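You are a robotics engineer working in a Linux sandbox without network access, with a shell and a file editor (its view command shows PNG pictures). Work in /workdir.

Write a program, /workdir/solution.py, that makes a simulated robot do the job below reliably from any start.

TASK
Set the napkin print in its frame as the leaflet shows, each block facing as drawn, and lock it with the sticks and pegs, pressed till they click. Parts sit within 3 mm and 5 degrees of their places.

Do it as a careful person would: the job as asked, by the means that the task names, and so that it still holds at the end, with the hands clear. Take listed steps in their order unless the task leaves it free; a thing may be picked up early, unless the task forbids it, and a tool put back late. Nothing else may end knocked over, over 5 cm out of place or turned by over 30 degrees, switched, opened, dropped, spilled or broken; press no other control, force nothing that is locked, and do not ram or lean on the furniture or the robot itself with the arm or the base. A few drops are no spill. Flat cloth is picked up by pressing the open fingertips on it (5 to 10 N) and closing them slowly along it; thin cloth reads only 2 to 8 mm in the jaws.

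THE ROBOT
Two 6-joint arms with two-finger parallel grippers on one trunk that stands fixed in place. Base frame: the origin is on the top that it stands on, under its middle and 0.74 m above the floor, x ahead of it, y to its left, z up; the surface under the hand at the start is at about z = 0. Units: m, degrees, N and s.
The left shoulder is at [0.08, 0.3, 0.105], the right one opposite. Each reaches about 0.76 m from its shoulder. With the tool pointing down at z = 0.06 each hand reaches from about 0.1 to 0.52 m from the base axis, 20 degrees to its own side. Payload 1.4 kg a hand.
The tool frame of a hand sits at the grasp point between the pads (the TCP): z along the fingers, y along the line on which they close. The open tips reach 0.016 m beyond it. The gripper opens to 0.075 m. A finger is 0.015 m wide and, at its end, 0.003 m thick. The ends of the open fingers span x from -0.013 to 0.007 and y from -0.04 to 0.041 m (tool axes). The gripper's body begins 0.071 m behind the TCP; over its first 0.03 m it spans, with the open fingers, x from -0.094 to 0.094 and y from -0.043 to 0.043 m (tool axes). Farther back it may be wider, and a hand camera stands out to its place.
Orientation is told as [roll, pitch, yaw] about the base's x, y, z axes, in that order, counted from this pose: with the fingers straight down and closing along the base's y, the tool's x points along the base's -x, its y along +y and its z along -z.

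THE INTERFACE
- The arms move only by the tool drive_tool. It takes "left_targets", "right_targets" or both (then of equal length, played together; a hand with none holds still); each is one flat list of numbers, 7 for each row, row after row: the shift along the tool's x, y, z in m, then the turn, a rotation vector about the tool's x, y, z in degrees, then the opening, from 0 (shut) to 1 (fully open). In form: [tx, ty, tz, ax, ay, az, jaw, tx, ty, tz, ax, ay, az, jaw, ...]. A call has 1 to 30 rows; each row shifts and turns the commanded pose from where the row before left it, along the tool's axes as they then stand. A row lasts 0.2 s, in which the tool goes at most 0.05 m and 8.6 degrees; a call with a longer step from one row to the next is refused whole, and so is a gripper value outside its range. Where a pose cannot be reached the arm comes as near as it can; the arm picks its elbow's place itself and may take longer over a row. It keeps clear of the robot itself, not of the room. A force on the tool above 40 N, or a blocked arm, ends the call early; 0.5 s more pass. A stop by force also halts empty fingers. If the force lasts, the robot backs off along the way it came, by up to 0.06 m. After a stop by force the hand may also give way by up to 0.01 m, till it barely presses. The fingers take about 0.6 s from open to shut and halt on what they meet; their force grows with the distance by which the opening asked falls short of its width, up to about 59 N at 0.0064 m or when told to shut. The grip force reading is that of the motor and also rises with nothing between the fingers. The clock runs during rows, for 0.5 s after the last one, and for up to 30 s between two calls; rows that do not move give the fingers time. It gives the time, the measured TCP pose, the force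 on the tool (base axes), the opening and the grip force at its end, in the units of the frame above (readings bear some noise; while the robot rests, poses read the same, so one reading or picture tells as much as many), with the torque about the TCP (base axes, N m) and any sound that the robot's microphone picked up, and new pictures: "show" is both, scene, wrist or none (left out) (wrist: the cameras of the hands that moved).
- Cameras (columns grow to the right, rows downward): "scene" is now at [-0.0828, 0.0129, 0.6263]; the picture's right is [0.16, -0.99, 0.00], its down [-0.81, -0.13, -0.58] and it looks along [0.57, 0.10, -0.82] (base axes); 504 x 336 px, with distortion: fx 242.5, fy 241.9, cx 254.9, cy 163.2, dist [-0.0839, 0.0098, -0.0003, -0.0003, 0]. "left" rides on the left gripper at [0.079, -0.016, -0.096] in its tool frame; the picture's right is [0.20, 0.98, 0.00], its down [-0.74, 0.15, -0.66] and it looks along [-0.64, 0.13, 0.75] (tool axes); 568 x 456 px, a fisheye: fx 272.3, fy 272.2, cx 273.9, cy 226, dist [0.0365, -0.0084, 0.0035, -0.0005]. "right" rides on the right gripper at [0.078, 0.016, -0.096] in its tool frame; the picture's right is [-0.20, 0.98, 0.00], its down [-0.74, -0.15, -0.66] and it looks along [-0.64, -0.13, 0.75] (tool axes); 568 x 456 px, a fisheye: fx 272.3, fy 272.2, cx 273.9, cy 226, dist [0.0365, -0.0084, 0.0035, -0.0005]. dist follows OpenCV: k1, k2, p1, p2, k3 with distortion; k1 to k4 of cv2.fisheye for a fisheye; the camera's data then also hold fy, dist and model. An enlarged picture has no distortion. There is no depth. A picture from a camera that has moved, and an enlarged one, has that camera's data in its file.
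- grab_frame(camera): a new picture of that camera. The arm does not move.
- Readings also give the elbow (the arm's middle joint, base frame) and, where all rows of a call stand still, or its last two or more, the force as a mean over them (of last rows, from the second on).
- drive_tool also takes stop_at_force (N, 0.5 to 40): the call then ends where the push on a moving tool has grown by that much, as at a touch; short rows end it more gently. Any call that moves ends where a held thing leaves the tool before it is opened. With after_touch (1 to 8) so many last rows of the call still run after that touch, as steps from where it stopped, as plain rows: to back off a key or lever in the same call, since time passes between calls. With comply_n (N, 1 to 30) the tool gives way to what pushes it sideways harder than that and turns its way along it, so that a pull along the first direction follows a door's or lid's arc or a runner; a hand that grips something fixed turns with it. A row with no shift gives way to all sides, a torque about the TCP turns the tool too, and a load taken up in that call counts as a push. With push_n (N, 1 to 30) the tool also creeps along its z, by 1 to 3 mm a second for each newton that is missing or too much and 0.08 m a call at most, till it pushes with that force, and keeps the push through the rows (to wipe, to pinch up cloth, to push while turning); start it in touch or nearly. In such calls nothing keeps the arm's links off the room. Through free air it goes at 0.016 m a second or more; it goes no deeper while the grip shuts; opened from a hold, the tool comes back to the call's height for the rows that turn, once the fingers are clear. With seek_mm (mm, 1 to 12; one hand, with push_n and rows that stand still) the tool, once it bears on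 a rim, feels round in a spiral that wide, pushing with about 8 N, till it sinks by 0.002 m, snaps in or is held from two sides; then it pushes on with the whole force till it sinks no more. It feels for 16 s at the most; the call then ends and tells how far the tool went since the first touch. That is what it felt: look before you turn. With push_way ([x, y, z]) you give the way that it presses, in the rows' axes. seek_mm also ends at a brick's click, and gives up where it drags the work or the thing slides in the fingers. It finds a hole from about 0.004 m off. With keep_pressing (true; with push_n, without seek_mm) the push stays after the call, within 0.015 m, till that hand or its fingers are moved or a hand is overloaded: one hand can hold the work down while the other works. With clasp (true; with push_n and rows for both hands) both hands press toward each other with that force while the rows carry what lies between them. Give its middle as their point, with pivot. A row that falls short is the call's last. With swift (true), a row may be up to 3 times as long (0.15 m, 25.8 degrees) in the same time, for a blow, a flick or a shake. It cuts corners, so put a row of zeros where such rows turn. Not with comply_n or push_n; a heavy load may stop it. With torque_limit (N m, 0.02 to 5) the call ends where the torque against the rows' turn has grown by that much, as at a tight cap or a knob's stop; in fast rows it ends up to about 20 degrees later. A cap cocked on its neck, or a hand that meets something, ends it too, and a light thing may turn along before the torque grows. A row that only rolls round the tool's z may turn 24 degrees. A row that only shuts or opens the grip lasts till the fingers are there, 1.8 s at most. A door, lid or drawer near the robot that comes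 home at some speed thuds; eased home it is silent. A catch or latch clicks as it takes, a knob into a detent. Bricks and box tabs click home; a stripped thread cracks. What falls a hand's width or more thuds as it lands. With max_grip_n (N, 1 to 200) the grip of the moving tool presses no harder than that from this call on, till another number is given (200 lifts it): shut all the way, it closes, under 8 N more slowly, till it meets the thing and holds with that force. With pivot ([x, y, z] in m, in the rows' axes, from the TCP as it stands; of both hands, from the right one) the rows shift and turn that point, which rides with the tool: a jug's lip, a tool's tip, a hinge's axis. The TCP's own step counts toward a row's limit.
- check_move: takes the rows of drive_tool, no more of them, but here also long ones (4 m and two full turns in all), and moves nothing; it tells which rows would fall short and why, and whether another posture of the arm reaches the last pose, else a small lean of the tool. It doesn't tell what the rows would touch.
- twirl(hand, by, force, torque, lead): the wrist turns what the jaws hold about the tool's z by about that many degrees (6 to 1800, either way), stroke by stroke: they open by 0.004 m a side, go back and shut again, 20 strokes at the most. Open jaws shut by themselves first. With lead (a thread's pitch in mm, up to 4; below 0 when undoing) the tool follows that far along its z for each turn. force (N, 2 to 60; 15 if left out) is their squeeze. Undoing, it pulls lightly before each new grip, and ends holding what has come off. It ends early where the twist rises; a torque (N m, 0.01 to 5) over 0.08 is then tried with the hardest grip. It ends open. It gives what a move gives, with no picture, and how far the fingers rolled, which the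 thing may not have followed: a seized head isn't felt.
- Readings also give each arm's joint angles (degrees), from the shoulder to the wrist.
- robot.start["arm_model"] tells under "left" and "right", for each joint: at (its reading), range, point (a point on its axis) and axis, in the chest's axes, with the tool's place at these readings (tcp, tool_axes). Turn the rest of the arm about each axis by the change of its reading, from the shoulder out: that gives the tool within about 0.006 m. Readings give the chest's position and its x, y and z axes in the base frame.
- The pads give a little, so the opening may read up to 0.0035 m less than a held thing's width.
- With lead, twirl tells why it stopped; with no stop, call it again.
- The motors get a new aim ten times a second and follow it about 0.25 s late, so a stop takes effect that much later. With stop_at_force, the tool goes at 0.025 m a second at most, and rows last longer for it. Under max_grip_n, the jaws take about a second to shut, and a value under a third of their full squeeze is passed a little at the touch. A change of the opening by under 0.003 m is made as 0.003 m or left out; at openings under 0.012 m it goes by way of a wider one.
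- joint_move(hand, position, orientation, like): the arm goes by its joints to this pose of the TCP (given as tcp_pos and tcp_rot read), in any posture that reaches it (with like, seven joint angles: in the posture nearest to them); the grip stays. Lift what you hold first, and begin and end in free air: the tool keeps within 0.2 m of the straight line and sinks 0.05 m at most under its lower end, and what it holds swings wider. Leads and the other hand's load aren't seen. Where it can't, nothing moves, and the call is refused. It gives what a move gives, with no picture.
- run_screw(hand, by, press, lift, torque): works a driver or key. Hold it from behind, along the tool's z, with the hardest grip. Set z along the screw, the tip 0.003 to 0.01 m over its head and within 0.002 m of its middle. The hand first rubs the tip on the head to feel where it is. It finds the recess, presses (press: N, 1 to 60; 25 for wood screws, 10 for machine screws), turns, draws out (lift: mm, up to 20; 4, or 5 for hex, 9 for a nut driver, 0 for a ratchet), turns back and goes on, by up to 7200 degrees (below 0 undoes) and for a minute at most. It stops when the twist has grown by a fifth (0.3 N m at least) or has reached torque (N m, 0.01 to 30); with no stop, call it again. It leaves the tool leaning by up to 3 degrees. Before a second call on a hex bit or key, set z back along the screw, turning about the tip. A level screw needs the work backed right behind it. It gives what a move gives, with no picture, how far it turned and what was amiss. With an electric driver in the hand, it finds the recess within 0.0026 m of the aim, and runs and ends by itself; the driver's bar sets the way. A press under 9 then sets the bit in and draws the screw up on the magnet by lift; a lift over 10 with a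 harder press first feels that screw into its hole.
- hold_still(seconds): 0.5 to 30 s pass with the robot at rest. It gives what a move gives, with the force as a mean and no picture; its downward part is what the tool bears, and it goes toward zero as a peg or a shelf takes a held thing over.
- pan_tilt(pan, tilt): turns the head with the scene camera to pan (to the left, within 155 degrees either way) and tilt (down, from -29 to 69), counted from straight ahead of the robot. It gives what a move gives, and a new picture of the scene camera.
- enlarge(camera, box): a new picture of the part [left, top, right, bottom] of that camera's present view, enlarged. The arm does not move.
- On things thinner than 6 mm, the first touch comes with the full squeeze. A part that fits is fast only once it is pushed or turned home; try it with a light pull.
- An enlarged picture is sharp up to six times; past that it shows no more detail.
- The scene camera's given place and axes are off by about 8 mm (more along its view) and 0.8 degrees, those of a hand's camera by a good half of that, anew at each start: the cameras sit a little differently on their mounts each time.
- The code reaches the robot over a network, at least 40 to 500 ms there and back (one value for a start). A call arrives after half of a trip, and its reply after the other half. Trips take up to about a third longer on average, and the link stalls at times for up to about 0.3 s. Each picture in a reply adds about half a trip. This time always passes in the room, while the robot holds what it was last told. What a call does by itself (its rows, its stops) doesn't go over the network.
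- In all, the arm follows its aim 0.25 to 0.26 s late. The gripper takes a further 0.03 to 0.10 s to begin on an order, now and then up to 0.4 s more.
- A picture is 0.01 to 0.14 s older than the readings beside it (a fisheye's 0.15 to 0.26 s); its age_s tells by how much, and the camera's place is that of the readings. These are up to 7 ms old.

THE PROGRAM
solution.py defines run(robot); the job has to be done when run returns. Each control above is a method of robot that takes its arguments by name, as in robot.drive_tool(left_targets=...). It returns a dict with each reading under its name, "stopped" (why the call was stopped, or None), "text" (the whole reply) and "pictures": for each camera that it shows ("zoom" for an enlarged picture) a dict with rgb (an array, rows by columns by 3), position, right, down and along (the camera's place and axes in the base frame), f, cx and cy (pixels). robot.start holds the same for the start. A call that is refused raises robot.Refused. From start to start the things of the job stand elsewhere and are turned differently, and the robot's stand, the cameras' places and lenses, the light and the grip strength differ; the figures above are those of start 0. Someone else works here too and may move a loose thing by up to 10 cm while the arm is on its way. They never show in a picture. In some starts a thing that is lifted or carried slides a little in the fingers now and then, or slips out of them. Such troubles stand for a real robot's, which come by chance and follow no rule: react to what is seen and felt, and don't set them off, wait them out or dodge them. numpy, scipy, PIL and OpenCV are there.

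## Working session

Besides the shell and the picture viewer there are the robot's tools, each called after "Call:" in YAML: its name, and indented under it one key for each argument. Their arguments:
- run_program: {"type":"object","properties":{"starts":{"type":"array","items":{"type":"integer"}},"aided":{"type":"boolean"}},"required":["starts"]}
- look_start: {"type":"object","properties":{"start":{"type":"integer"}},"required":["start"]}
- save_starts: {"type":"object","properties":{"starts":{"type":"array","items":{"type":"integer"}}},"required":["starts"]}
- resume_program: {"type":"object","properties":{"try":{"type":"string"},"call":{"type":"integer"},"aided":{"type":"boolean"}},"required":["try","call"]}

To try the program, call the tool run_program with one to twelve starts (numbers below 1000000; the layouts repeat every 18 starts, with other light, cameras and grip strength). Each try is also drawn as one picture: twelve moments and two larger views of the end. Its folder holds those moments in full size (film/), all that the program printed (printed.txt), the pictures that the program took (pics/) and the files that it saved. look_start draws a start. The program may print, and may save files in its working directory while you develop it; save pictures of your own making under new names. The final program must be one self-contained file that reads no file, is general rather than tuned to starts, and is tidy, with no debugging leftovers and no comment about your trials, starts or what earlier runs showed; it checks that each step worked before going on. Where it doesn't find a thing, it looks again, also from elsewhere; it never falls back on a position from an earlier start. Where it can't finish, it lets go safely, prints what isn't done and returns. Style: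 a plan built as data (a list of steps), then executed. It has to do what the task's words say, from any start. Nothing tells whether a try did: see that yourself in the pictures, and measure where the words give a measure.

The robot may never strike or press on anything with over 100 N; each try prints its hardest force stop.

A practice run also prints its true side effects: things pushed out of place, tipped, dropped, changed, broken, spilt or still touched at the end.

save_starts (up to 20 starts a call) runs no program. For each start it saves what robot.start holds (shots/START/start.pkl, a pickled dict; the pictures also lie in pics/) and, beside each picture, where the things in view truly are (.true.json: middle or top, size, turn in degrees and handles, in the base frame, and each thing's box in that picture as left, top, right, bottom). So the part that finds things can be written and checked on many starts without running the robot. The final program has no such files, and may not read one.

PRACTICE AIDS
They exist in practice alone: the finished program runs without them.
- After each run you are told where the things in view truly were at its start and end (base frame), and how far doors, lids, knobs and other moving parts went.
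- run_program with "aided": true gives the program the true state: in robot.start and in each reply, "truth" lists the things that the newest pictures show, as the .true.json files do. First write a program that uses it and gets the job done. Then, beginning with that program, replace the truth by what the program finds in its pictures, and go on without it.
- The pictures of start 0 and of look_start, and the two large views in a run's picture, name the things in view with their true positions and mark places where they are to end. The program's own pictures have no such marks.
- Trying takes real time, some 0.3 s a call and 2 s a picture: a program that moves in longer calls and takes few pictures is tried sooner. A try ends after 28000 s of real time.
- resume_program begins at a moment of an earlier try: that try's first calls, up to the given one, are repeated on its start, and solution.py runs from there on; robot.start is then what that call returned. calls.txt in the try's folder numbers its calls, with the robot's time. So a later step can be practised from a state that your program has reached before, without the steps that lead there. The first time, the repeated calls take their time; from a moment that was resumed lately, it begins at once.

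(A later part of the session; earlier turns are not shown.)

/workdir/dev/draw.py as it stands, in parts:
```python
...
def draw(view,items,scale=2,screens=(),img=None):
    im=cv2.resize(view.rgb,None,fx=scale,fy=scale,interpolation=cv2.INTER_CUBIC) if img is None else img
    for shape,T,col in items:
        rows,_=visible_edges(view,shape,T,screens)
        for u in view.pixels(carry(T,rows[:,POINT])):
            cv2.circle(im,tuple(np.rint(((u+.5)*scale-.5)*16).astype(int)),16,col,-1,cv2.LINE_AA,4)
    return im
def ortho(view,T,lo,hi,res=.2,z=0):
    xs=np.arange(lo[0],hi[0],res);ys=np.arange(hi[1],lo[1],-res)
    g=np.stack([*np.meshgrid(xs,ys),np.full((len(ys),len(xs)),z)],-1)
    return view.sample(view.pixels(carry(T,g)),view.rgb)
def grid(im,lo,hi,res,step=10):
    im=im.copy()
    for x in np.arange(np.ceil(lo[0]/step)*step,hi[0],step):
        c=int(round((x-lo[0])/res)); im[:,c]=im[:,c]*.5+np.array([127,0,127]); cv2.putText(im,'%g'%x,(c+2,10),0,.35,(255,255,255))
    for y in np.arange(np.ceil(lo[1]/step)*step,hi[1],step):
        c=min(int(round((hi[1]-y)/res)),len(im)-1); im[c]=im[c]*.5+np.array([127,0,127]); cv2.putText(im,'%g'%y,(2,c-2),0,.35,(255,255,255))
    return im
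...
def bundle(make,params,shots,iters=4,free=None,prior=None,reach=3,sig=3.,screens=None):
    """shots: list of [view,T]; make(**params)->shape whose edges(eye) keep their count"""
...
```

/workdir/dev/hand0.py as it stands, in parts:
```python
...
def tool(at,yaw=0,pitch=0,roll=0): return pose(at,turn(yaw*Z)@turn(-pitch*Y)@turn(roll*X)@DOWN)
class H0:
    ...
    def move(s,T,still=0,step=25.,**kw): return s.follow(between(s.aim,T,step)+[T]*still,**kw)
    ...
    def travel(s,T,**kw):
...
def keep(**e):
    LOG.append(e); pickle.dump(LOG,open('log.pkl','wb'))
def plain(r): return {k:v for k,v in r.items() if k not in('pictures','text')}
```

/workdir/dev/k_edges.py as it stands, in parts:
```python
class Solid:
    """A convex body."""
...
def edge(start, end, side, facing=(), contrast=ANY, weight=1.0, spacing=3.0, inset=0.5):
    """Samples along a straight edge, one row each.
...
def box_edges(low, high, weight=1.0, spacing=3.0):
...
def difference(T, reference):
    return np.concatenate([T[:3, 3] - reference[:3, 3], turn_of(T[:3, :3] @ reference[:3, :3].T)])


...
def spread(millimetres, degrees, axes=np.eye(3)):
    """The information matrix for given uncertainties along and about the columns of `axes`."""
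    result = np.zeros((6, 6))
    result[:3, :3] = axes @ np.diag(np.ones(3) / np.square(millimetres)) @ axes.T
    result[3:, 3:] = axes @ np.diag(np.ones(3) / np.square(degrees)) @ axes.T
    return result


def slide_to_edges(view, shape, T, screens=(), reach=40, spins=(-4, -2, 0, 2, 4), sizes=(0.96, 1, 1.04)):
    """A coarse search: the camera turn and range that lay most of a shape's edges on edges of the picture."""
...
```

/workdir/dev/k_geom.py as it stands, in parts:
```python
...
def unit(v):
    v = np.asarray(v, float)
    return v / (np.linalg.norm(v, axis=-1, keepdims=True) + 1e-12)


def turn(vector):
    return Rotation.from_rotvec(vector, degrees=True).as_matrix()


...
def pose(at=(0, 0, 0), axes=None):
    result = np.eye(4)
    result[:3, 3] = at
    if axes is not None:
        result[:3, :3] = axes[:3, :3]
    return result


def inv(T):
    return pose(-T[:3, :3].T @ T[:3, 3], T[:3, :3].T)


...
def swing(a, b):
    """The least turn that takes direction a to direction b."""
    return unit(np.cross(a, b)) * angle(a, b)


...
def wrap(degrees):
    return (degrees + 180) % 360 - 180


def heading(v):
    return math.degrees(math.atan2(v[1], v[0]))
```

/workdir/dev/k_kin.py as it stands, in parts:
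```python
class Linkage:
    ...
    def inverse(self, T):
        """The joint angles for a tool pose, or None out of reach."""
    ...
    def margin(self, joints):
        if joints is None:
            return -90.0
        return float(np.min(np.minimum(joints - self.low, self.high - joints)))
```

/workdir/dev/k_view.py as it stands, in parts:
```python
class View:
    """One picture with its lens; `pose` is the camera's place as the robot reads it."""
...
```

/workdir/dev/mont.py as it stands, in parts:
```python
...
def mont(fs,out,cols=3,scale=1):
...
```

View /workdir/pics/m.png

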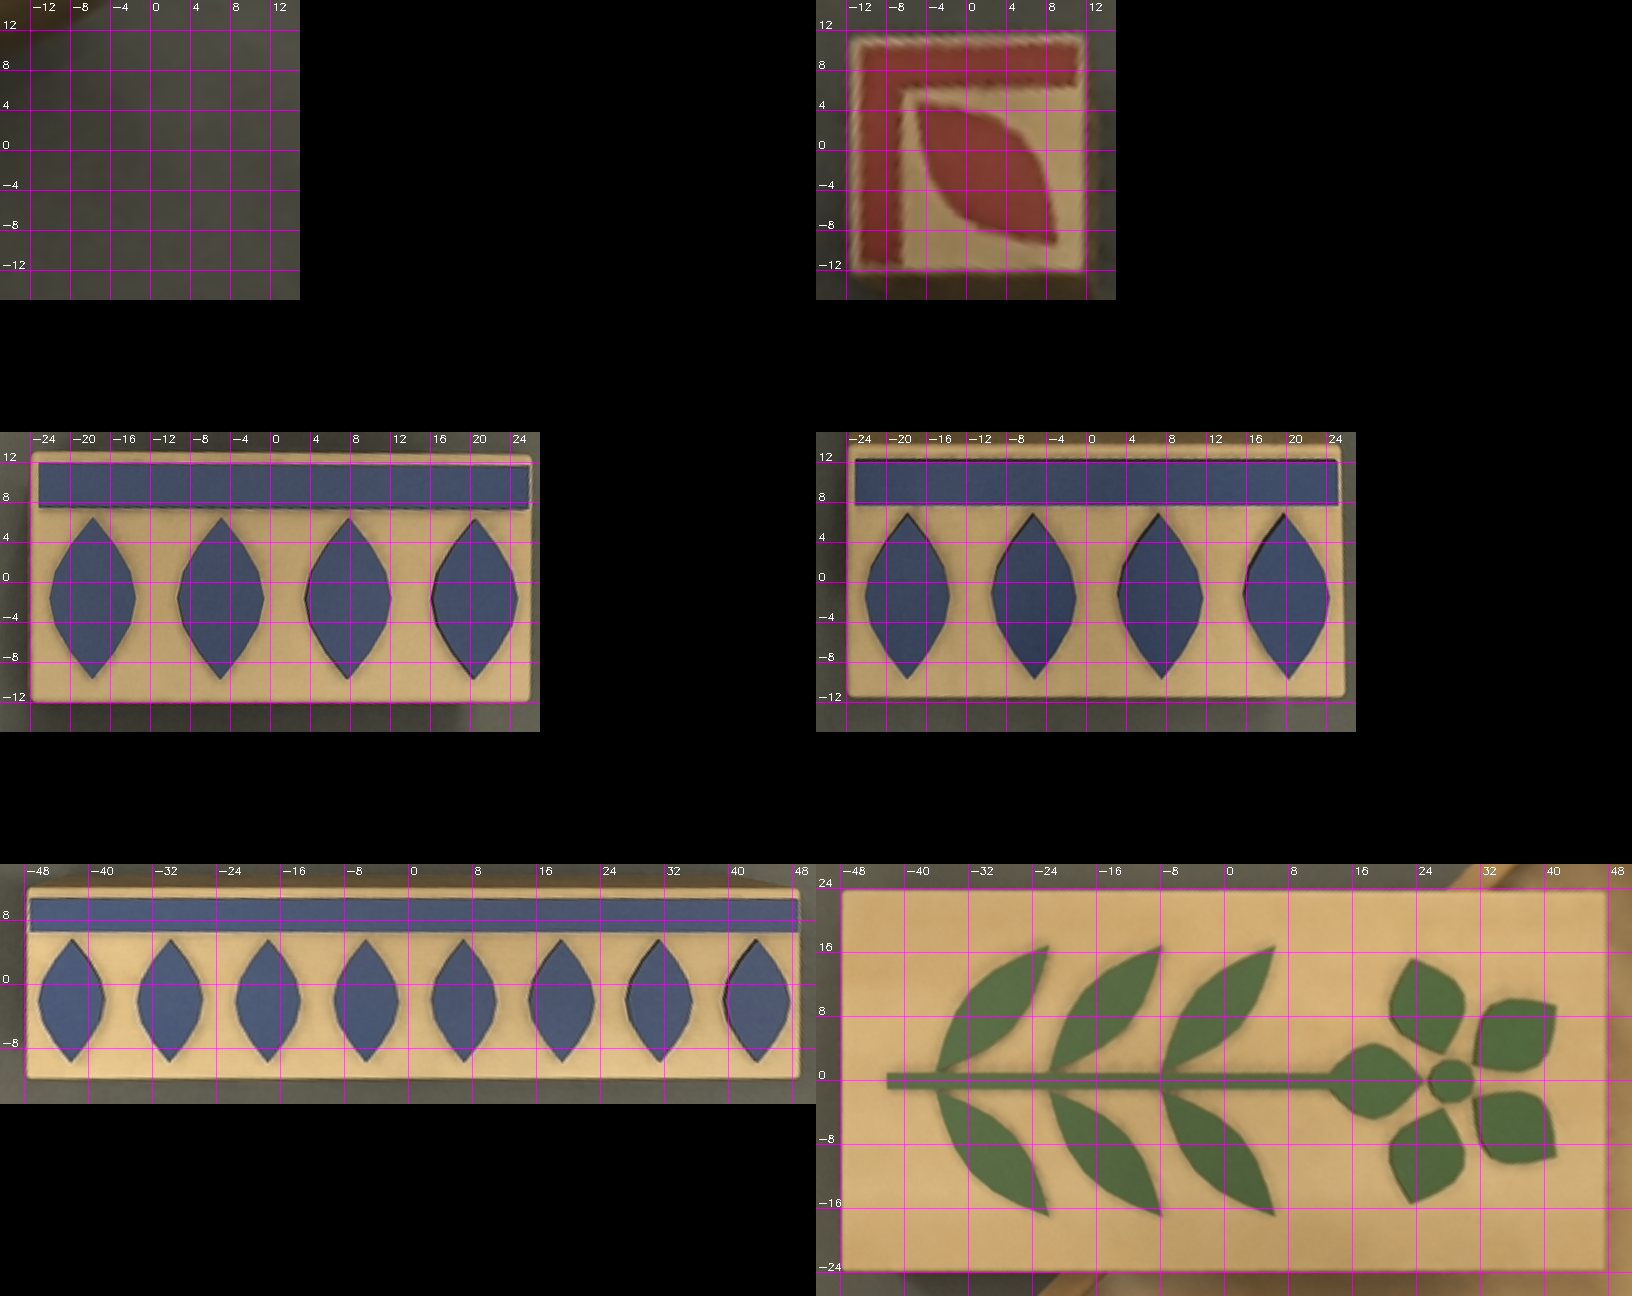

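```bash
cd /workdir; cat > /tmp/a.py <<'E'
for f in 'k_geom k_kin k_view k_edges draw'.split(): exec(open(f'/workdir/dev/{f}.py').read())
L=pickle.load(open('runs/005_start0/log.pkl','rb'));P=pickle.load(open('/tmp/blk.pkl','rb'))
def leaf(a,b,w):
    a,b=np.array(a,float),np.array(b,float);t=np.arange(12)/6;along=1-np.abs(1-t)
    return a+np.outer(along,b-a)+np.outer(w*np.sin(np.pi*t),unit(b-a)[::-1]*[1,-1])
def bar(x0,y0,x1,y1): return np.array([(x0,y0),(x1,y0),(x1,y1),(x0,y1)],float)
def ink(polys,top,wood,c):
    rows=[]
    for p in polys:
        for a,b in zip(p,np.roll(p,-1,0)):
            n=unit([b[1]-a[1],a[0]-b[0],0])
            for z,f in((top,-n),(wood,n)): rows.append(edge((*a,z),(*b,z),n,(Z,f),c,spacing=4.1))
    return np.vstack(rows)
def border(l):
    def mk(hl=l/2,hw=12,wood=10.6,bx=l/2-.5,b0=6.5,b1=11,l0=-9.5,l1=5.5,lw=4,bot=-11.5):
        return Sh(np.vstack([box_edges((-hl,-hw,bot),(hl,hw,wood),spacing=2.13),ink([bar(-bx,b0,bx,b1)]+[leaf((x,l0),(x,l1),lw) for x in np.arange(6-l/2,l/2,12)],11.5,wood,(1,.7,.1))]))
    return mk
for l,ids in ((48,(3,4,5)),(96,(6,7,8))):
    shots=[[View(L[i]['zoom']),P[i]] for i in ids];mk=border(l)
    for s in shots: s[1]=fit(s[0],mk(),s[1],spread(20,10),reaches=(16,10,6)).pose
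    bundle(mk,dict(hl=l/2,hw=12,wood=10.6,bx=l/2-.5,b0=6.5,b1=11,l0=-9.5,l1=5.5,lw=4,bot=-11.5),shots,free='hl hw wood bx b0 b1 l0 l1 lw bot'.split(),reach=5,sig=1)
    for s,i in zip(shots,ids): print(difference(pose([326,215,20.5],turn(23*Z))@inv(s[1]) if l==48 else pose([309,296,20.5],turn(103*Z))@inv(s[1]),s[0].pose))
def flower(wood=10.6,s0=-42,sw=1,x0=-36,x1=-22,y0=1,y1=17,lw=3.6,c=28,r0=3.5,r1=16,pw=4.6,dr=2.8,hl=48,hw=24):
    polys=[bar(s0,-sw,13,sw)]+[leaf((x0+k,s*y0),(x1+k,s*y1),lw) for k in(0,14,28) for s in(1,-1)]
    for a in np.radians(180+72*np.arange(5)):
        d=np.array([np.cos(a),np.sin(a)]);polys.append(leaf((c,0)+d*r0,(c,0)+d*r1,pw))
    return Sh(np.vstack([box_edges((-hl,-hw,-11.5),(hl,hw,wood),spacing=2.13),ink(polys,11.5,wood,(1,.5,.5))]))
shots=[[View(L[i]['zoom']),P[i]] for i in (15,16,17)]
for s in shots: s[1]=fit(s[0],flower(),s[1],spread(20,10),reaches=(16,10,6)).pose
bundle(flower,dict(wood=10.6,s0=-42,sw=1,x0=-36,x1=-22,y0=1,y1=17,lw=3.6,c=28,r0=3.5,r1=16,pw=4.6,hl=48,hw=24),shots,free='wood s0 sw x0 x1 y0 y1 lw c r0 r1 pw hw'.split(),sig=1)
for s in shots: print(difference(pose([309,-340,20.5],turn(-45*Z))@inv(s[1]),s[0].pose))
def corner(wood=10.6,a=11,b=6.5,e=11.5,l0=5,l1=9,lw=5):
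    return Sh(np.vstack([box_edges((-11.95,-11.95,-11.5),(11.95,11.95,wood),spacing=2.13),ink([np.array([(-a,-e),(-b,-e),(-b,b),(e,b),(e,a),(-a,a)]),leaf((-l0,l0),(l1,-l1),lw)],11.5,wood,(.3,1,.7))]))
shots=[[View(L[2]['full']),P[2]]]
for i,key,c,yaw in ((7,'zoom',(294,399),-79),(7,'zoom',(253,228),-84),(0,'full',(253,228),-84),(1,'full',(253,228),-84),(1,'full',(203,230),-169),(2,'full',(203,230),-169),(2,'full',(294,399),-79),(8,'full',(294,399),-79)):
    v=View(L[i][key]);T=inv(v.pose)@pose([*c,20.5],turn(yaw*Z));T=slide_to_edges(v,corner(),T,reach=36);s=fit(v,corner(),T,spread(10,3),reaches=(5,3))
    if s.match>.6 and s.count>60: shots.append([v,s.pose])
bundle(corner,dict(wood=10.6,a=11,b=6.5,e=11.5,l0=5,l1=9,lw=5),shots,free='a b e l0 l1 lw'.split(),sig=1)
# peg, holder and finger rectifications
ims=[]
for i in (21,22,23):
    z=View(L[i]['zoom']);ims.append(z.rgb)
F=pickle.load(open('runs/006_start0/log.pkl','rb'))
for k,ax,lo,hi in ((0,np.column_stack([Z,X,Y]),(-110,-70),(30,25)),(2,np.column_stack([Z,Y,-X]),(-110,-47),(30,48))):
    v=View(F[k]['zoom']);T=inv(v.pose)@F[k]['at']@pose(axes=ax);ims.append(grid(ortho(v,T,lo,hi,.2,0),lo,hi,.2))
for k,ax,lo,hi in ((1,np.column_stack([Z,X,Y]),(-250,-130),(30,110)),(3,np.column_stack([Z,Y,-X]),(-250,-120),(30,120))):
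    v=View(F[k]['zoom']);T=inv(v.pose)@F[k]['at']@pose(axes=ax);ims.append(grid(ortho(v,T,lo,hi,.4,0 if k==1 else 44),lo,hi,.4,20))
mont(ims[3:],'pics/m.png',2,1)
E
python3 /tmp/a.py
```

```text
{'hl': (23.71, 0.04), 'hw': (11.74, 0.02), 'wood': (10.13, 0.1), 'bx': (22.98, 0.07), 'b0': (6.52, 0.04), 'b1': (10.43, 0.04), 'l0': (-9.47, 0.06), 'l1': (5.45, 0.06), 'lw': (3.99, 0.03), 'bot': (-11.99, 0.29)} [0.96 0.95 0.91]
[ 0.25 -4.18  0.97  1.14 -1.82 -1.04]
[-3.52 -7.91  3.47  0.06 -2.72 -0.84]
[-6.99  1.22  5.85 -0.05 -3.31 -1.23]
{'hl': (47.63, 0.06), 'hw': (11.64, 0.02), 'wood': (10.79, 0.17), 'bx': (46.96, 0.12), 'b0': (6.32, 0.05), 'b1': (10.4, 0.04), 'l0': (-9.64, 0.08), 'l1': (5.41, 0.07), 'lw': (4.05, 0.04), 'bot': (-14.18, 0.69)} [0.93 0.94 0.83]
[-1.45 -0.89  1.56  0.57 -2.68 -0.95]
[-2.29 -4.57  4.46 -0.24 -2.49 -0.73]
[12.87  9.42 10.96 -2.14  4.34 -1.1 ]
{'wood': (10.36, 0.13), 's0': (-42.2, 0.14), 'sw': (1.0, 0.04), 'x0': (-36.08, 0.09), 'x1': (-21.95, 0.09), 'y0': (1.23, 0.09), 'y1': (16.9, 0.09), 'lw': (3.51, 0.03), 'c': (28.27, 0.06), 'r0': (3.54, 0.08), 'r1': (16.11, 0.08), 'pw': (4.76, 0.05), 'hw': (23.87, 0.02)} [0.98 0.94 0.96]
[ 6.47 -2.55  1.98  2.04  1.64 -0.65]
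[ 3.48 -3.31  3.81  2.59  0.93 -0.54]
[ 4.45 -1.96 -4.18  2.19  2.01 -0.86]
{'a': (10.57, 0.1), 'b': (6.66, 0.1), 'e': (10.99, 0.19), 'l0': (4.97, 0.21), 'l1': (9.27, 0.2), 'lw': (5.08, 0.12)} [0.91 0.94 0.77 0.95 0.93 0.86]
```

View /workdir/pics/m.png

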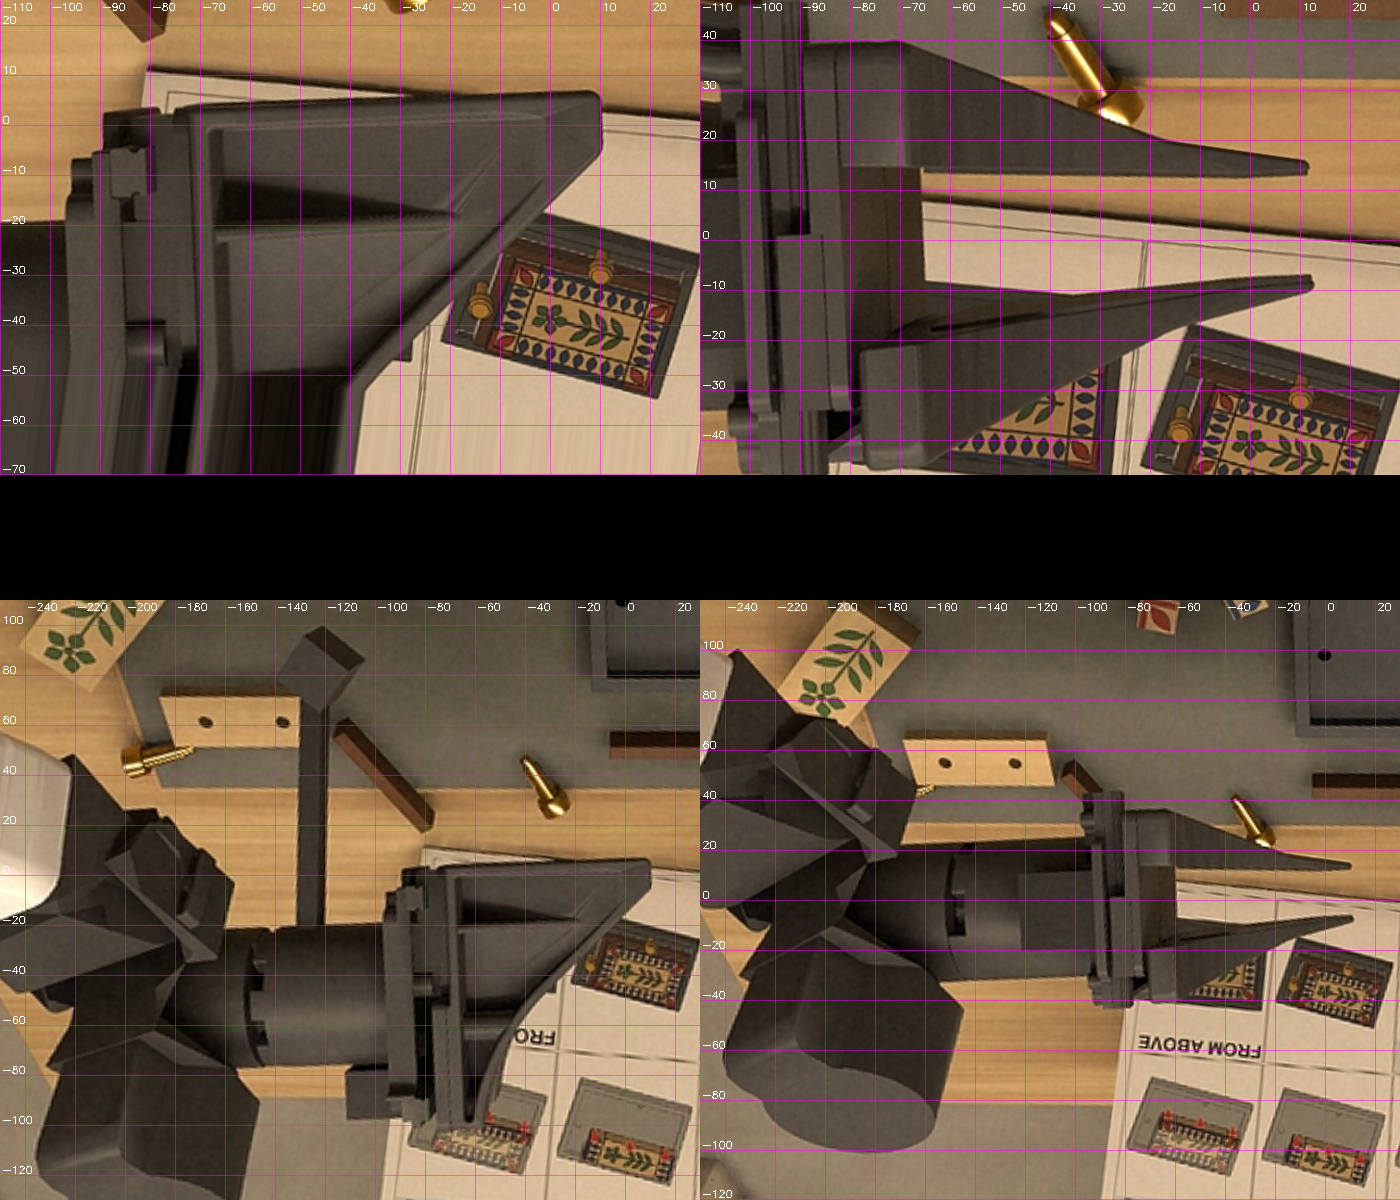

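```bash
cd /workdir; cat > /tmp/a.py <<'E'
for f in 'k_geom k_kin k_view k_edges draw'.split(): exec(open(f'/workdir/dev/{f}.py').read())
L=pickle.load(open('runs/005_start0/log.pkl','rb'))
GOLD=(0,.2,1)
class Peg:
    solids=()
    def __init__(s,r0=2.5,z1=-21,r1=4,z2=-13.5,r2=5.2,r3=6.5,z3=11,r4=8.5,z4=12.5,r5=10.5,z5=21.5,r6=8.5,top=23.5):
        s.seg=[(-23.5,r0,z1,r1,2),(z1,r1,z2,r1,4),(z2,r2,z3,r3,10),(z3,r4,z4,r5,1),(z4,r5,z5,r5,5),(z5,r5,top,r6,1)]
        s.rings=[(-23.5,r0,-1),(z1,r1,-1),(z2,r2,-1),(z4,r5,-1),(z5,r5,1),(top,r6,1)]
    def edges(s,eye):
        rows=[];az=np.arctan2(eye[1],eye[0]);d=np.hypot(*eye[:2])
        for za,ra,zb,rb,n in s.seg:
            k=(rb-ra)/(zb-za);ph=np.arccos(np.clip((ra+k*(eye[2]-za))/d,-1,1))
            for sg in(1,-1):
                u=np.array([np.cos(az+sg*ph),np.sin(az+sg*ph),0])
                rows.append(edge(u*ra+Z*za,u*rb+Z*zb,u,(),GOLD,1,np.hypot(zb-za,rb-ra)/n))
        for z,r,way in s.rings:
            for a in az+np.radians(np.arange(-70,71,20))+(np.pi if way*(eye[2]-z)>0 else 0):
                u=np.array([np.cos(a),np.sin(a),0]);t=np.cross(Z,u)
                rows.append(edge(u*r+Z*z-t*.01,u*r+Z*z+t*.01,Z*way,(),GOLD,.5 if z in(-23.5,s.rings[-1][0]) or r>10 else 1e-6))
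        return np.vstack(rows)
ims=[];shots=[]
for i in (21,22,23):
    v=View(L[i]['zoom'])
    best=None
    for az in range(0,360,15):
        a=np.radians(az);zz=np.array([np.cos(a)*.985,np.sin(a)*.985,.174]);W=pose([445,-81,17],turn(swing(Z,zz)))
        if abs(wrap(az-15))>31: continue
        vf=View(L[i]['full']);T=slide_to_edges(vf,Peg(),inv(vf.pose)@W,reach=30,sizes=(1,));s=fit(vf,Peg(),T,spread(5,5),reaches=(4,3))
        s=fit(v,Peg(),s.pose,spread(5,5),reaches=(12,8,5))
        if best is None or s.match>best.match: best=s
    shots.append([v,best.pose])
p=dict(r0=2.5,z1=-21,r1=4,z2=-13.5,r2=5.2,r3=6.5,z3=11,r4=8.5,z4=12.5,r5=10.5,z5=21.5,r6=8.5,top=23.5)
p=bundle(Peg,p,shots,free='r0 z1 r1 r2 r3 z4 z5 r6 top'.split(),reach=8,sig=1,prior=spread(3,3))
for v,T in shots:
    eye=inv(T)[:3,3];n=unit(eye*[1,1,0]);ax=np.column_stack([Z,np.cross(n,Z),n]);lo,hi=(-28,-15),(28,15)
    ims.append(grid(ortho(v,T@pose(axes=ax),lo,hi,.08,0),lo,hi,.08,4))
ims+=[draw(v,[(Peg(**p),T,(0,255,0))],1)[90:480] for v,T in shots]
mont(ims,'pics/m.png',3,.9)
E
python3 /tmp/a.py
```

```text
{'r0': (2.96, 0.12), 'z1': (-22.18, 0.16), 'r1': (3.83, 0.04), 'r2': (5.47, 0.04), 'r3': (5.97, 0.04), 'z4': (11.97, 0.15), 'z5': (22.56, 0.14), 'r6': (6.66, 0.32), 'top': (24.24, 0.17)} [0.7  0.67 0.74]
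```

View /workdir/pics/m.png

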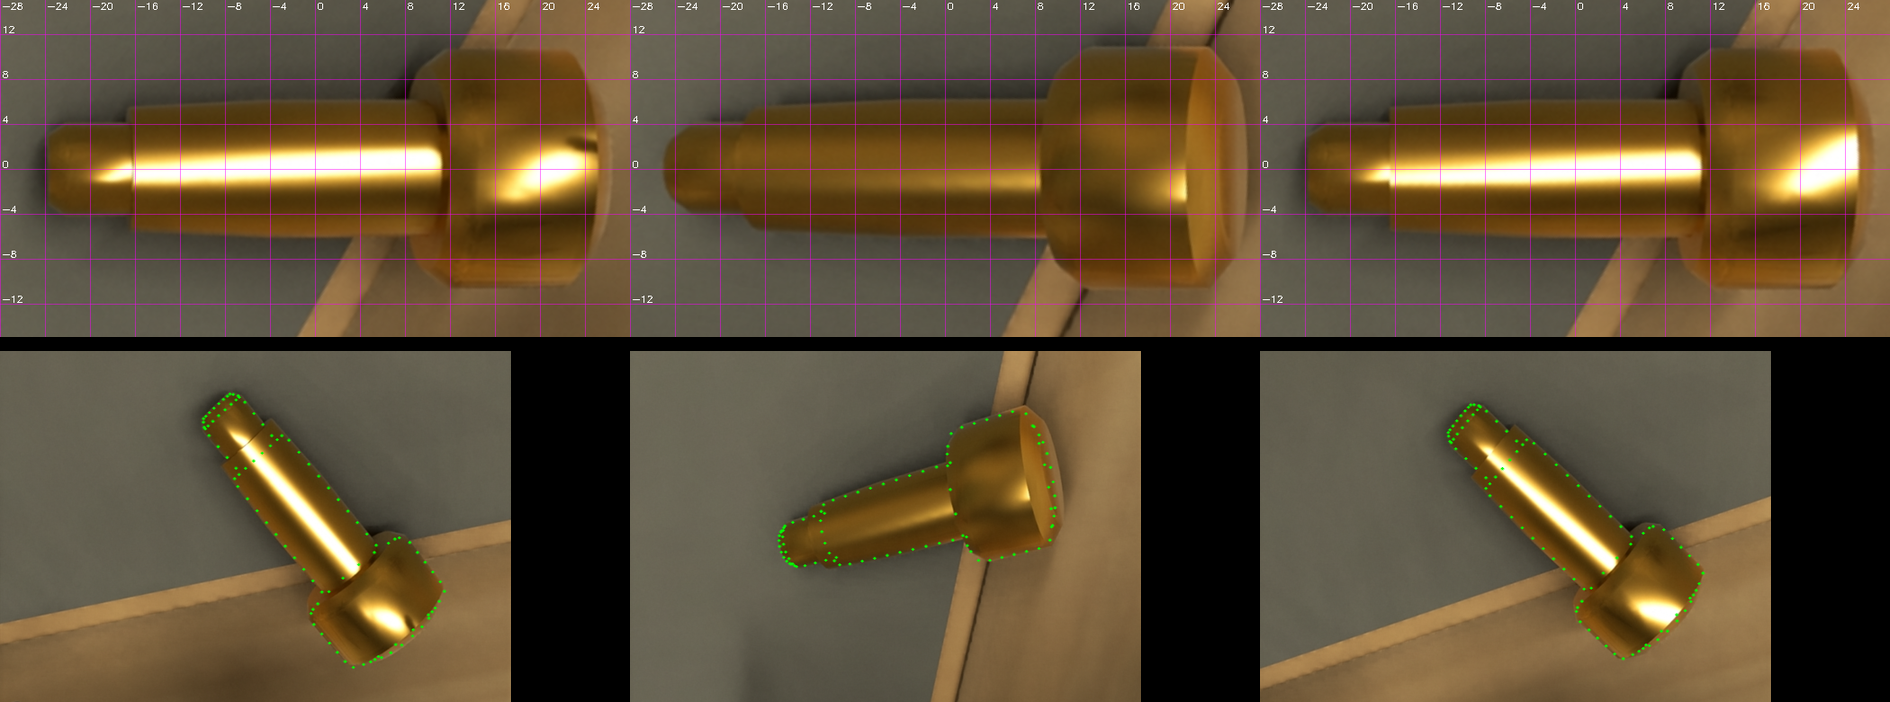

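```bash
cd /workdir; cat > dev/k_shapes.py <<'E'
class Shape:
    """A rigid thing: the edges by which it is seen and the convex solids that it fills."""

    def __init__(self, rows, solids):
        self.rows, self.solids = np.vstack(rows), solids
        self.corners = np.vstack([solid.corners for solid in solids])
        self.half = np.abs(self.corners).max(0)

    def edges(self, eye):
        return self.rows


def leaf(start, end, width):
    start, end, t = np.array(start, float), np.array(end, float), np.arange(12) / 6
    across = unit(end - start)[::-1] * [1, -1]
    return start + np.outer(1 - np.abs(1 - t), end - start) + np.outer(width * np.sin(np.pi * t), across)


def bar(left, bottom, right, top):
    return np.array([(left, bottom), (right, bottom), (right, top), (left, top)], float)


def ring(centre, radius, contrast):
    ways = [turn(a * Z) @ X for a in range(0, 360, 24)]
    return [edge(centre + radius * u - 0.1 * np.cross(Z, u), centre + radius * u + 0.1 * np.cross(Z, u), u, [Z],
                 contrast) for u in ways]


class Block(Shape):
    """A wooden printing block with a raised, inked pattern on its +z face."""

    def __init__(self, length, width, ink, contrast, pattern):
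        self.ink, self.pattern = ink, pattern
        half = np.array([length / 2 - 0.2, width / 2 - 0.2, 11.6])
        self.wood = box_edges(-half, half - 1.2 * Z, 0.6, 2.5 if length < 50 else 3.5)
        rows = [self.wood]
        for outline in pattern:
            for a, b in zip(outline, np.roll(outline, -1, 0)):
                out = unit([b[1] - a[1], a[0] - b[0], 0])
                rows += [edge((*a, z), (*b, z), out, (Z, side), contrast) for z, side in ((11.6, -out), (10.4, out))]
        super().__init__(rows, [box(-half, half)])


def border_block(length):
    leaves = [leaf((x, -9.5), (x, 5.5), 4) for x in range(6 - length // 2, length // 2, 12)]
    return Block(length, 24, "blue", (1, 0.7, 0.1), [bar(1 - length / 2, 6.5, length / 2 - 1, 10.5)] + leaves)


def corner_block():
    angle_bar = np.array([(-10.5, -11), (-6.5, -11), (-6.5, 6.5), (11, 6.5), (11, 10.5), (-10.5, 10.5)])
    return Block(24, 24, "red", (0.3, 1, 0.7), [angle_bar, leaf((-5, 5), (9.2, -9.2), 5)])


def flower_block():
    leaves = [leaf((x, side * 1.1), (x + 14, side * 17), 3.5) for x in (-36, -22, -8) for side in (1, -1)]
    ways = [(turn(a * Z) @ X)[:2] for a in range(36, 360, 72)]
    petals = [leaf((28.2, 0) + 3.5 * u, (28.2, 0) + 16.1 * u, 4.75) for u in ways]
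    return Block(96, 48, "green", (1, 0.5, 0.5), [bar(-42.2, -1, 13, 1)] + leaves + petals)


def stick(length):
    half = np.array([length / 2, 5, 9])
    return Shape([box_edges(-half, half, 1, 2.5)], [box(-half, half)])


class Peg(Shape):
    """A turned brass peg; its pilot points along -z."""

    PROFILE = ((-23.5, 2.8), (-22.2, 3.8), (-16.6, 3.8), (-16.5, 5.3), (-2.5, 5.9), (10.5, 5.9), (10.6, 10.3),
               (21.3, 10.3), (23.5, 6.5))
    GOLD = (0.0, 0.3, 1.0)

    def __init__(self):
        ways = [turn(a * Z) @ X for a in range(0, 360, 30)]
        parts = (self.PROFILE[:3], self.PROFILE[3:6], self.PROFILE[6:])
        super().__init__([np.zeros((0, 19))], [Solid([r * u + z * Z for z, r in part for u in ways]) for part in parts])

    def edges(self, eye):
        rows, bearing, distance = [], heading(eye), math.hypot(*eye[:2])
        for (z0, r0), (z1, r1) in zip(self.PROFILE, self.PROFILE[1:]):
            if z1 - z0 > 3:
                limb = math.degrees(math.acos(np.clip((r0 + (r1 - r0) * (eye[2] - z0) / (z1 - z0)) / distance, -1, 1)))
                for u in turn(np.outer([bearing - limb, bearing + limb], Z)) @ X:
                    rows.append(edge(r0 * u + z0 * Z, r1 * u + z1 * Z, u, (), self.GOLD, 1, 1.6))
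        for (z, r), way, arc in ((self.PROFILE[0], -1, 3), (self.PROFILE[6], -1, 7), (self.PROFILE[7], 1, 7)):
            side = bearing + (180 if way * (eye[2] - z) > 0 else 0)
            for a in np.linspace(-75, 75, 2 * arc + 1):
                if r < 4 or abs(a) > 40 or (way > 0 and abs(eye[2] - z) > 0.3 * distance):
                    u = turn((side + a) * Z) @ X
                    point, along = r * u + z * Z, 0.1 * np.cross(Z, u)
                    rows.append(edge(point - along, point + along, way * Z, (), self.GOLD))
        if abs(eye[2]) <= 0.3 * distance:
            across = 5 * turn((bearing + 90) * Z) @ X
            rows.append(edge(23.5 * Z - across, 23.5 * Z + across, Z, (), self.GOLD, 1, 1.6))
        return np.vstack(rows)


# The frame's axes: x away from the robot, y to the left, z up from its underside.
FRAME_INNER, FRAME_OUTER, FLOOR, RIM = np.array([61.5, 85.5]), np.array([71.5, 95.5]), 9.9, 19.0
HOLES = np.array([(-51.6, 13.0, FLOOR), (13.0, -75.6, FLOOR)])


def frame_shape():
    rows, solids = [], [box((*-FRAME_OUTER, 0), (*FRAME_OUTER, FLOOR))]
    for hole in HOLES:
        rows += ring(hole, 4.5, BRIGHTER)
    for out in (X, -X, Y, -Y):
        along = np.abs(np.cross(Z, out))

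        def line(half, z):
            middle, arm = out * (half @ np.abs(out[:2])) + z * Z, along * (half @ along[:2] - 1)
            return middle - arm, middle + arm

        for ends, side, facing, contrast, weight in (
                (line(FRAME_INNER + 0.1, RIM), out, -out, BRIGHTER, 1), (line(FRAME_INNER, FLOOR - 0.2), -out, -out, BRIGHTER, 1),
                (line(FRAME_OUTER - 0.2, RIM), -out, out, BRIGHTER, 1), (line(FRAME_OUTER, 0), out, out, BRIGHTER, 0.4),
                (line(FRAME_INNER, RIM), out, out, ANY, 0.15), (line(FRAME_OUTER, RIM), out, -out, ANY, 0.25)):
            rows.append(edge(*ends, side, [facing], contrast, weight, 4))
        inner = FRAME_INNER * np.abs(out[:2]) + FRAME_OUTER * along[:2]
        solids.append(Solid([p for half in (inner, FRAME_OUTER) for z in (FLOOR, RIM) for p in line(half + along[:2], z)]))
    return Shape(rows, solids)


SHAPES = {"corner": corner_block(), "short border": border_block(48), "long border": border_block(96),
          "flower": flower_block(), "short stick": stick(95), "long stick": stick(170), "peg": Peg()}
FRAME = frame_shape()


E
cat > dev/load.py <<'E'
import os
for f in os.environ.get('PARTS','k_geom k_kin k_view k_edges k_shapes').split()+['draw']: exec(open(f'/workdir/dev/{f}.py').read())
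from PIL import Image
def pic(path):
    d=json.load(open(path+'.json'));d['rgb']=np.array(Image.open(path+'.png').convert('RGB'));return d
E
cat > /tmp/a.py <<'E'
exec(open('/workdir/dev/load.py').read())
L=pickle.load(open('runs/005_start0/log.pkl','rb'))
v=View(pic('runs/002_start0/pics/006_zoom'));F=pose([290,50,9])
s=fit(v,FRAME,slide_to_edges(v,FRAME,inv(v.pose)@F),spread(8,1));W=s.pose@inv(F);print(s.match)
ims=[]
v2=View(pic('runs/002_start0/pics/007_zoom'))
for vv,lo,hi,z in ((v2,(350,-370),(490,-200),21),(v2,(350,-370),(490,-200),9),(v,(160,60),(300,230),9)):
    ims.append(grid(ortho(vv,W,lo,hi,.25,z),lo,hi,.25))
mont(ims,'pics/m.png',3,1)
E
python3 /tmp/a.py
```

```text
0.9172557756322902
```

View /workdir/pics/m.png

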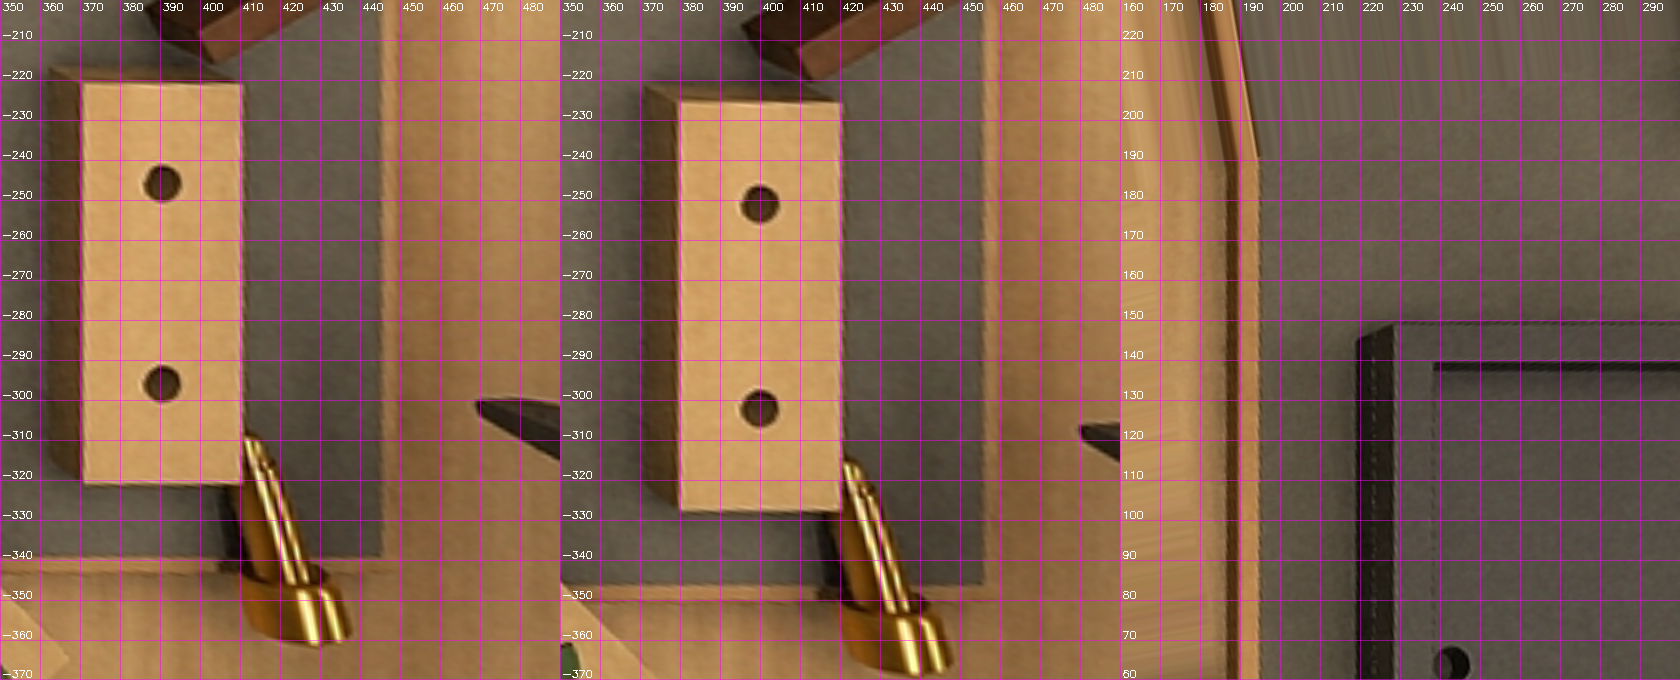

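```bash
cd /workdir; cat > dev/e4.py <<'E'
def run(robot):
    H={h:H0(robot,h) for h in('left','right')}
    rng=np.random.default_rng(3)
    keep(tag='start',start={k:v for k,v in robot.start.items()})
    def snap(A,tag,box=None):
        r=A.move(A.aim,still=2,show='wrist',say=False)
        e=dict(tag=tag,h=A.side,r=plain(r),full=r['pictures'][A.side],aim=A.aim)
        if box: e['zoom']=robot.enlarge(camera=A.side,box=box)['pictures']['zoom']
        keep(**e)
    for h,s in (('left',1),('right',-1)):
        A=H[h]
        for x,y,z,yaw,pitch,roll in ((330,300,90,0,0,0),(300,120,80,0,0,0),(300,60,70,-60,0,0),(260,40,70,-130,0,0),(330,80,70,40,0,0),(360,20,80,-30,25,0),(330,0,90,-40,45,0),(280,100,70,-30,-15,0),(300,100,80,0,0,35),(300,100,80,-30,0,-35),(220,200,70,-80,0,0),(250,330,70,80,0,0),(390,300,70,60,10,0),(400,200,80,-30,10,0),(300,120,80,0,0,0)):
            T=tool([x,s*y,z],s*yaw,pitch,s*roll)
            if A.k.margin(A.k.inverse(T))<3: print('skip',h,x,y);continue
            A.travel(T,say=False);snap(A,'cal')
        A.travel(tool([130,s*130,50],-s*100),say=False)
        for j in (75,40,12):
            A.jaw=j;A.move(A.aim,say=False);snap(A,'jaw',[170,130,380,300])
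        A.jaw=75
        A.travel(tool([300,s*380,100],s*15),say=False)
E
cat dev/k_geom.py dev/k_kin.py dev/hand0.py dev/e4.py > solution.py
```

```text
(no output)
```

Call:
run_program:
  starts: [13,27,50]

```text
start 13: the program ran to its end; ended at 174 s after 78 calls; force stops 0; side effects: none; picture: runs/007_start13/film.png
truly, at the start (base frame, m): corner block middle [0.209, 0.205, 0.021], turned 30.0 degrees; corner block middle [0.313, 0.373, 0.021], turned -162.0 degrees; corner block middle [0.245, 0.361, 0.021], turned 113.0 degrees; corner block middle [0.3, 0.16, 0.021], turned 180.0 degrees; long border block middle [0.397, 0.187, 0.021], turned -4.0 degrees; long border block middle [0.3, 0.27, 0.021], turned -90.0 degrees; short border block middle [0.331, -0.143, 0.021], turned 134.0 degrees; short border block middle [0.43, -0.164, 0.021], turned 119.0 degrees; flower block middle [0.254, -0.332, 0.021], turned -111.0 degrees; long locking stick middle [0.42, 0.062, 0.018], turned 81.0 degrees; short locking stick middle [0.455, -0.269, 0.018], turned 81.0 degrees; taper peg middle [0.329, -0.309, 0.017], turned -129.0 degrees; taper peg middle [0.501, -0.467, 0.008], turned -172.0 degrees; printing parts board middle [0.325, 0.0, 0.011], turned -90.0 degrees; dress form middle [0.61, 0.47, 0.03], turned 80.0 degrees; printing frame middle [0.29, 0.0, 0.019], turned -90.0 degrees
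truly, at the end (base frame, m): corner block middle [0.209, 0.205, 0.021], turned 30.0 degrees; corner block middle [0.313, 0.373, 0.021], turned -162.0 degrees; corner block middle [0.245, 0.361, 0.021], turned 113.0 degrees; corner block middle [0.3, 0.16, 0.021], turned 180.0 degrees; long border block middle [0.397, 0.187, 0.021], turned -4.0 degrees; long border block middle [0.3, 0.27, 0.021], turned -90.0 degrees; short border block middle [0.331, -0.143, 0.021], turned 134.0 degrees; short border block middle [0.43, -0.164, 0.021], turned 119.0 degrees; flower block middle [0.254, -0.332, 0.021], turned -111.0 degrees; long locking stick middle [0.42, 0.062, 0.018], turned 81.0 degrees; short locking stick middle [0.455, -0.269, 0.018], turned 81.0 degrees; taper peg middle [0.329, -0.309, 0.017], turned -129.0 degrees; taper peg middle [0.501, -0.467, 0.008], turned -172.0 degrees; dress form middle [0.61, 0.47, 0.03], turned 80.0 degrees; printing parts board middle [0.325, 0.0, 0.011], turned -90.0 degrees; printing frame middle [0.29, 0.0, 0.019], turned -90.0 degrees
skip left 300 100
skip right 300 100

start 27: the program ran to its end; ended at 141 s after 78 calls; force stops 0; side effects: none; picture: runs/007_start27/film.png
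truly, at the start (base frame, m): corner block middle [0.205, 0.171, 0.021], turned 45.0 degrees; corner block middle [0.448, 0.192, 0.021], turned 27.0 degrees; corner block middle [0.238, 0.341, 0.021], turned -111.0 degrees; corner block middle [0.39, 0.109, 0.021], turned 115.0 degrees; long border block middle [0.309, 0.189, 0.021], turned -99.0 degrees; long border block middle [0.322, 0.338, 0.021], turned 21.0 degrees; short border block middle [0.381, -0.162, 0.021], turned 157.0 degrees; short border block middle [0.24, -0.139, 0.021], turned 89.0 degrees; flower block middle [0.235, -0.239, 0.021], turned 75.0 degrees; long locking stick middle [0.427, -0.096, 0.018], turned -89.0 degrees; short locking stick middle [0.388, -0.216, 0.018], turned -4.0 degrees; taper peg middle [0.298, -0.375, 0.017], turned -6.0 degrees; taper peg middle [0.463, -0.259, 0.014], turned 14.0 degrees; printing parts board middle [0.325, 0.0, 0.011], turned -90.0 degrees; dress form middle [0.61, 0.47, 0.03], turned 80.0 degrees; printing leaflet middle [0.624, -0.062, 0.133], turned -87.0 degrees
truly, at the end (base frame, m): corner block middle [0.205, 0.171, 0.021], turned 45.0 degrees; corner block middle [0.448, 0.192, 0.021], turned 27.0 degrees; corner block middle [0.238, 0.341, 0.021], turned -111.0 degrees; corner block middle [0.39, 0.109, 0.021], turned 115.0 degrees; long border block middle [0.309, 0.189, 0.021], turned -99.0 degrees; long border block middle [0.322, 0.338, 0.021], turned 21.0 degrees; short border block middle [0.381, -0.162, 0.021], turned 157.0 degrees; short border block middle [0.24, -0.139, 0.021], turned 89.0 degrees; flower block middle [0.235, -0.239, 0.021], turned 75.0 degrees; long locking stick middle [0.427, -0.096, 0.018], turned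 -89.0 degrees; short locking stick middle [0.388, -0.216, 0.018], turned -4.0 degrees; taper peg middle [0.298, -0.375, 0.017], turned -6.0 degrees; taper peg middle [0.463, -0.259, 0.014], turned 14.0 degrees; dress form middle [0.61, 0.47, 0.03], turned 80.0 degrees; printing parts board middle [0.325, 0.0, 0.011], turned -90.0 degrees; printing frame middle [0.29, 0.0, 0.019], turned -90.0 degrees
skip left 300 100
skip right 300 100

start 50: the program ran to its end; ended at 160 s after 78 calls; force stops 0; side effects: none; picture: runs/007_start50/film.png
truly, at the start (base frame, m): corner block middle [0.22, 0.296, 0.021], turned -56.0 degrees; corner block middle [0.255, 0.444, 0.021], turned 105.0 degrees; corner block middle [0.45, 0.29, 0.021], turned 168.0 degrees; corner block middle [0.346, -0.061, 0.021], turned 11.0 degrees; long border block middle [0.343, 0.287, 0.021], turned -90.0 degrees; long border block middle [0.297, 0.332, 0.021], turned -93.0 degrees; short border block middle [0.245, -0.065, 0.021], turned 0.0 degrees; short border block middle [0.398, -0.032, 0.021], turned 82.0 degrees; flower block middle [0.284, -0.17, 0.021], turned 72.0 degrees; long locking stick middle [0.414, 0.132, 0.018], turned -112.0 degrees; short locking stick middle [0.322, -0.296, 0.018], turned -55.0 degrees; taper peg middle [0.442, -0.051, 0.017], turned -83.0 degrees; taper peg middle [0.393, -0.324, 0.008], turned 42.0 degrees; printing parts board middle [0.325, 0.1, 0.011], turned -90.0 degrees; printing frame middle [0.29, 0.1, 0.019], turned -90.0 degrees; printing leaflet middle [0.608, 0.071, 0.133], turned -84.0 degrees
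truly, at the end (base frame, m): corner block middle [0.22, 0.296, 0.021], turned -56.0 degrees; corner block middle [0.255, 0.444, 0.021], turned 106.0 degrees; corner block middle [0.45, 0.29, 0.021], turned 168.0 degrees; corner block middle [0.346, -0.061, 0.021], turned 11.0 degrees; long border block middle [0.343, 0.287, 0.021], turned -89.0 degrees; long border block middle [0.297, 0.332, 0.021], turned -93.0 degrees; short border block middle [0.245, -0.065, 0.021], turned 0.0 degrees; short border block middle [0.398, -0.032, 0.021], turned 82.0 degrees; flower block middle [0.284, -0.17, 0.021], turned 72.0 degrees; long locking stick middle [0.409, 0.19, 0.018], turned -112.0 degrees; short locking stick middle [0.322, -0.296, 0.018], turned -55.0 degrees; taper peg middle [0.442, -0.051, 0.017], turned -83.0 degrees; taper peg middle [0.393, -0.324, 0.008], turned 42.0 degrees; printing frame middle [0.29, 0.1, 0.019], turned -90.0 degrees; printing parts board middle [0.325, 0.1, 0.011], turned -90.0 degrees; dress form middle [0.61, 0.57, 0.03], turned 80.0 degrees
skip left 300 100
skip right 300 100
```

```bash
cd /workdir; ls runs
```

```text
002_start0
003_start1
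003_start20
003_start3
003_start41
004_start0
005_start0
006_start0
007_start13
007_start27
007_start50
```

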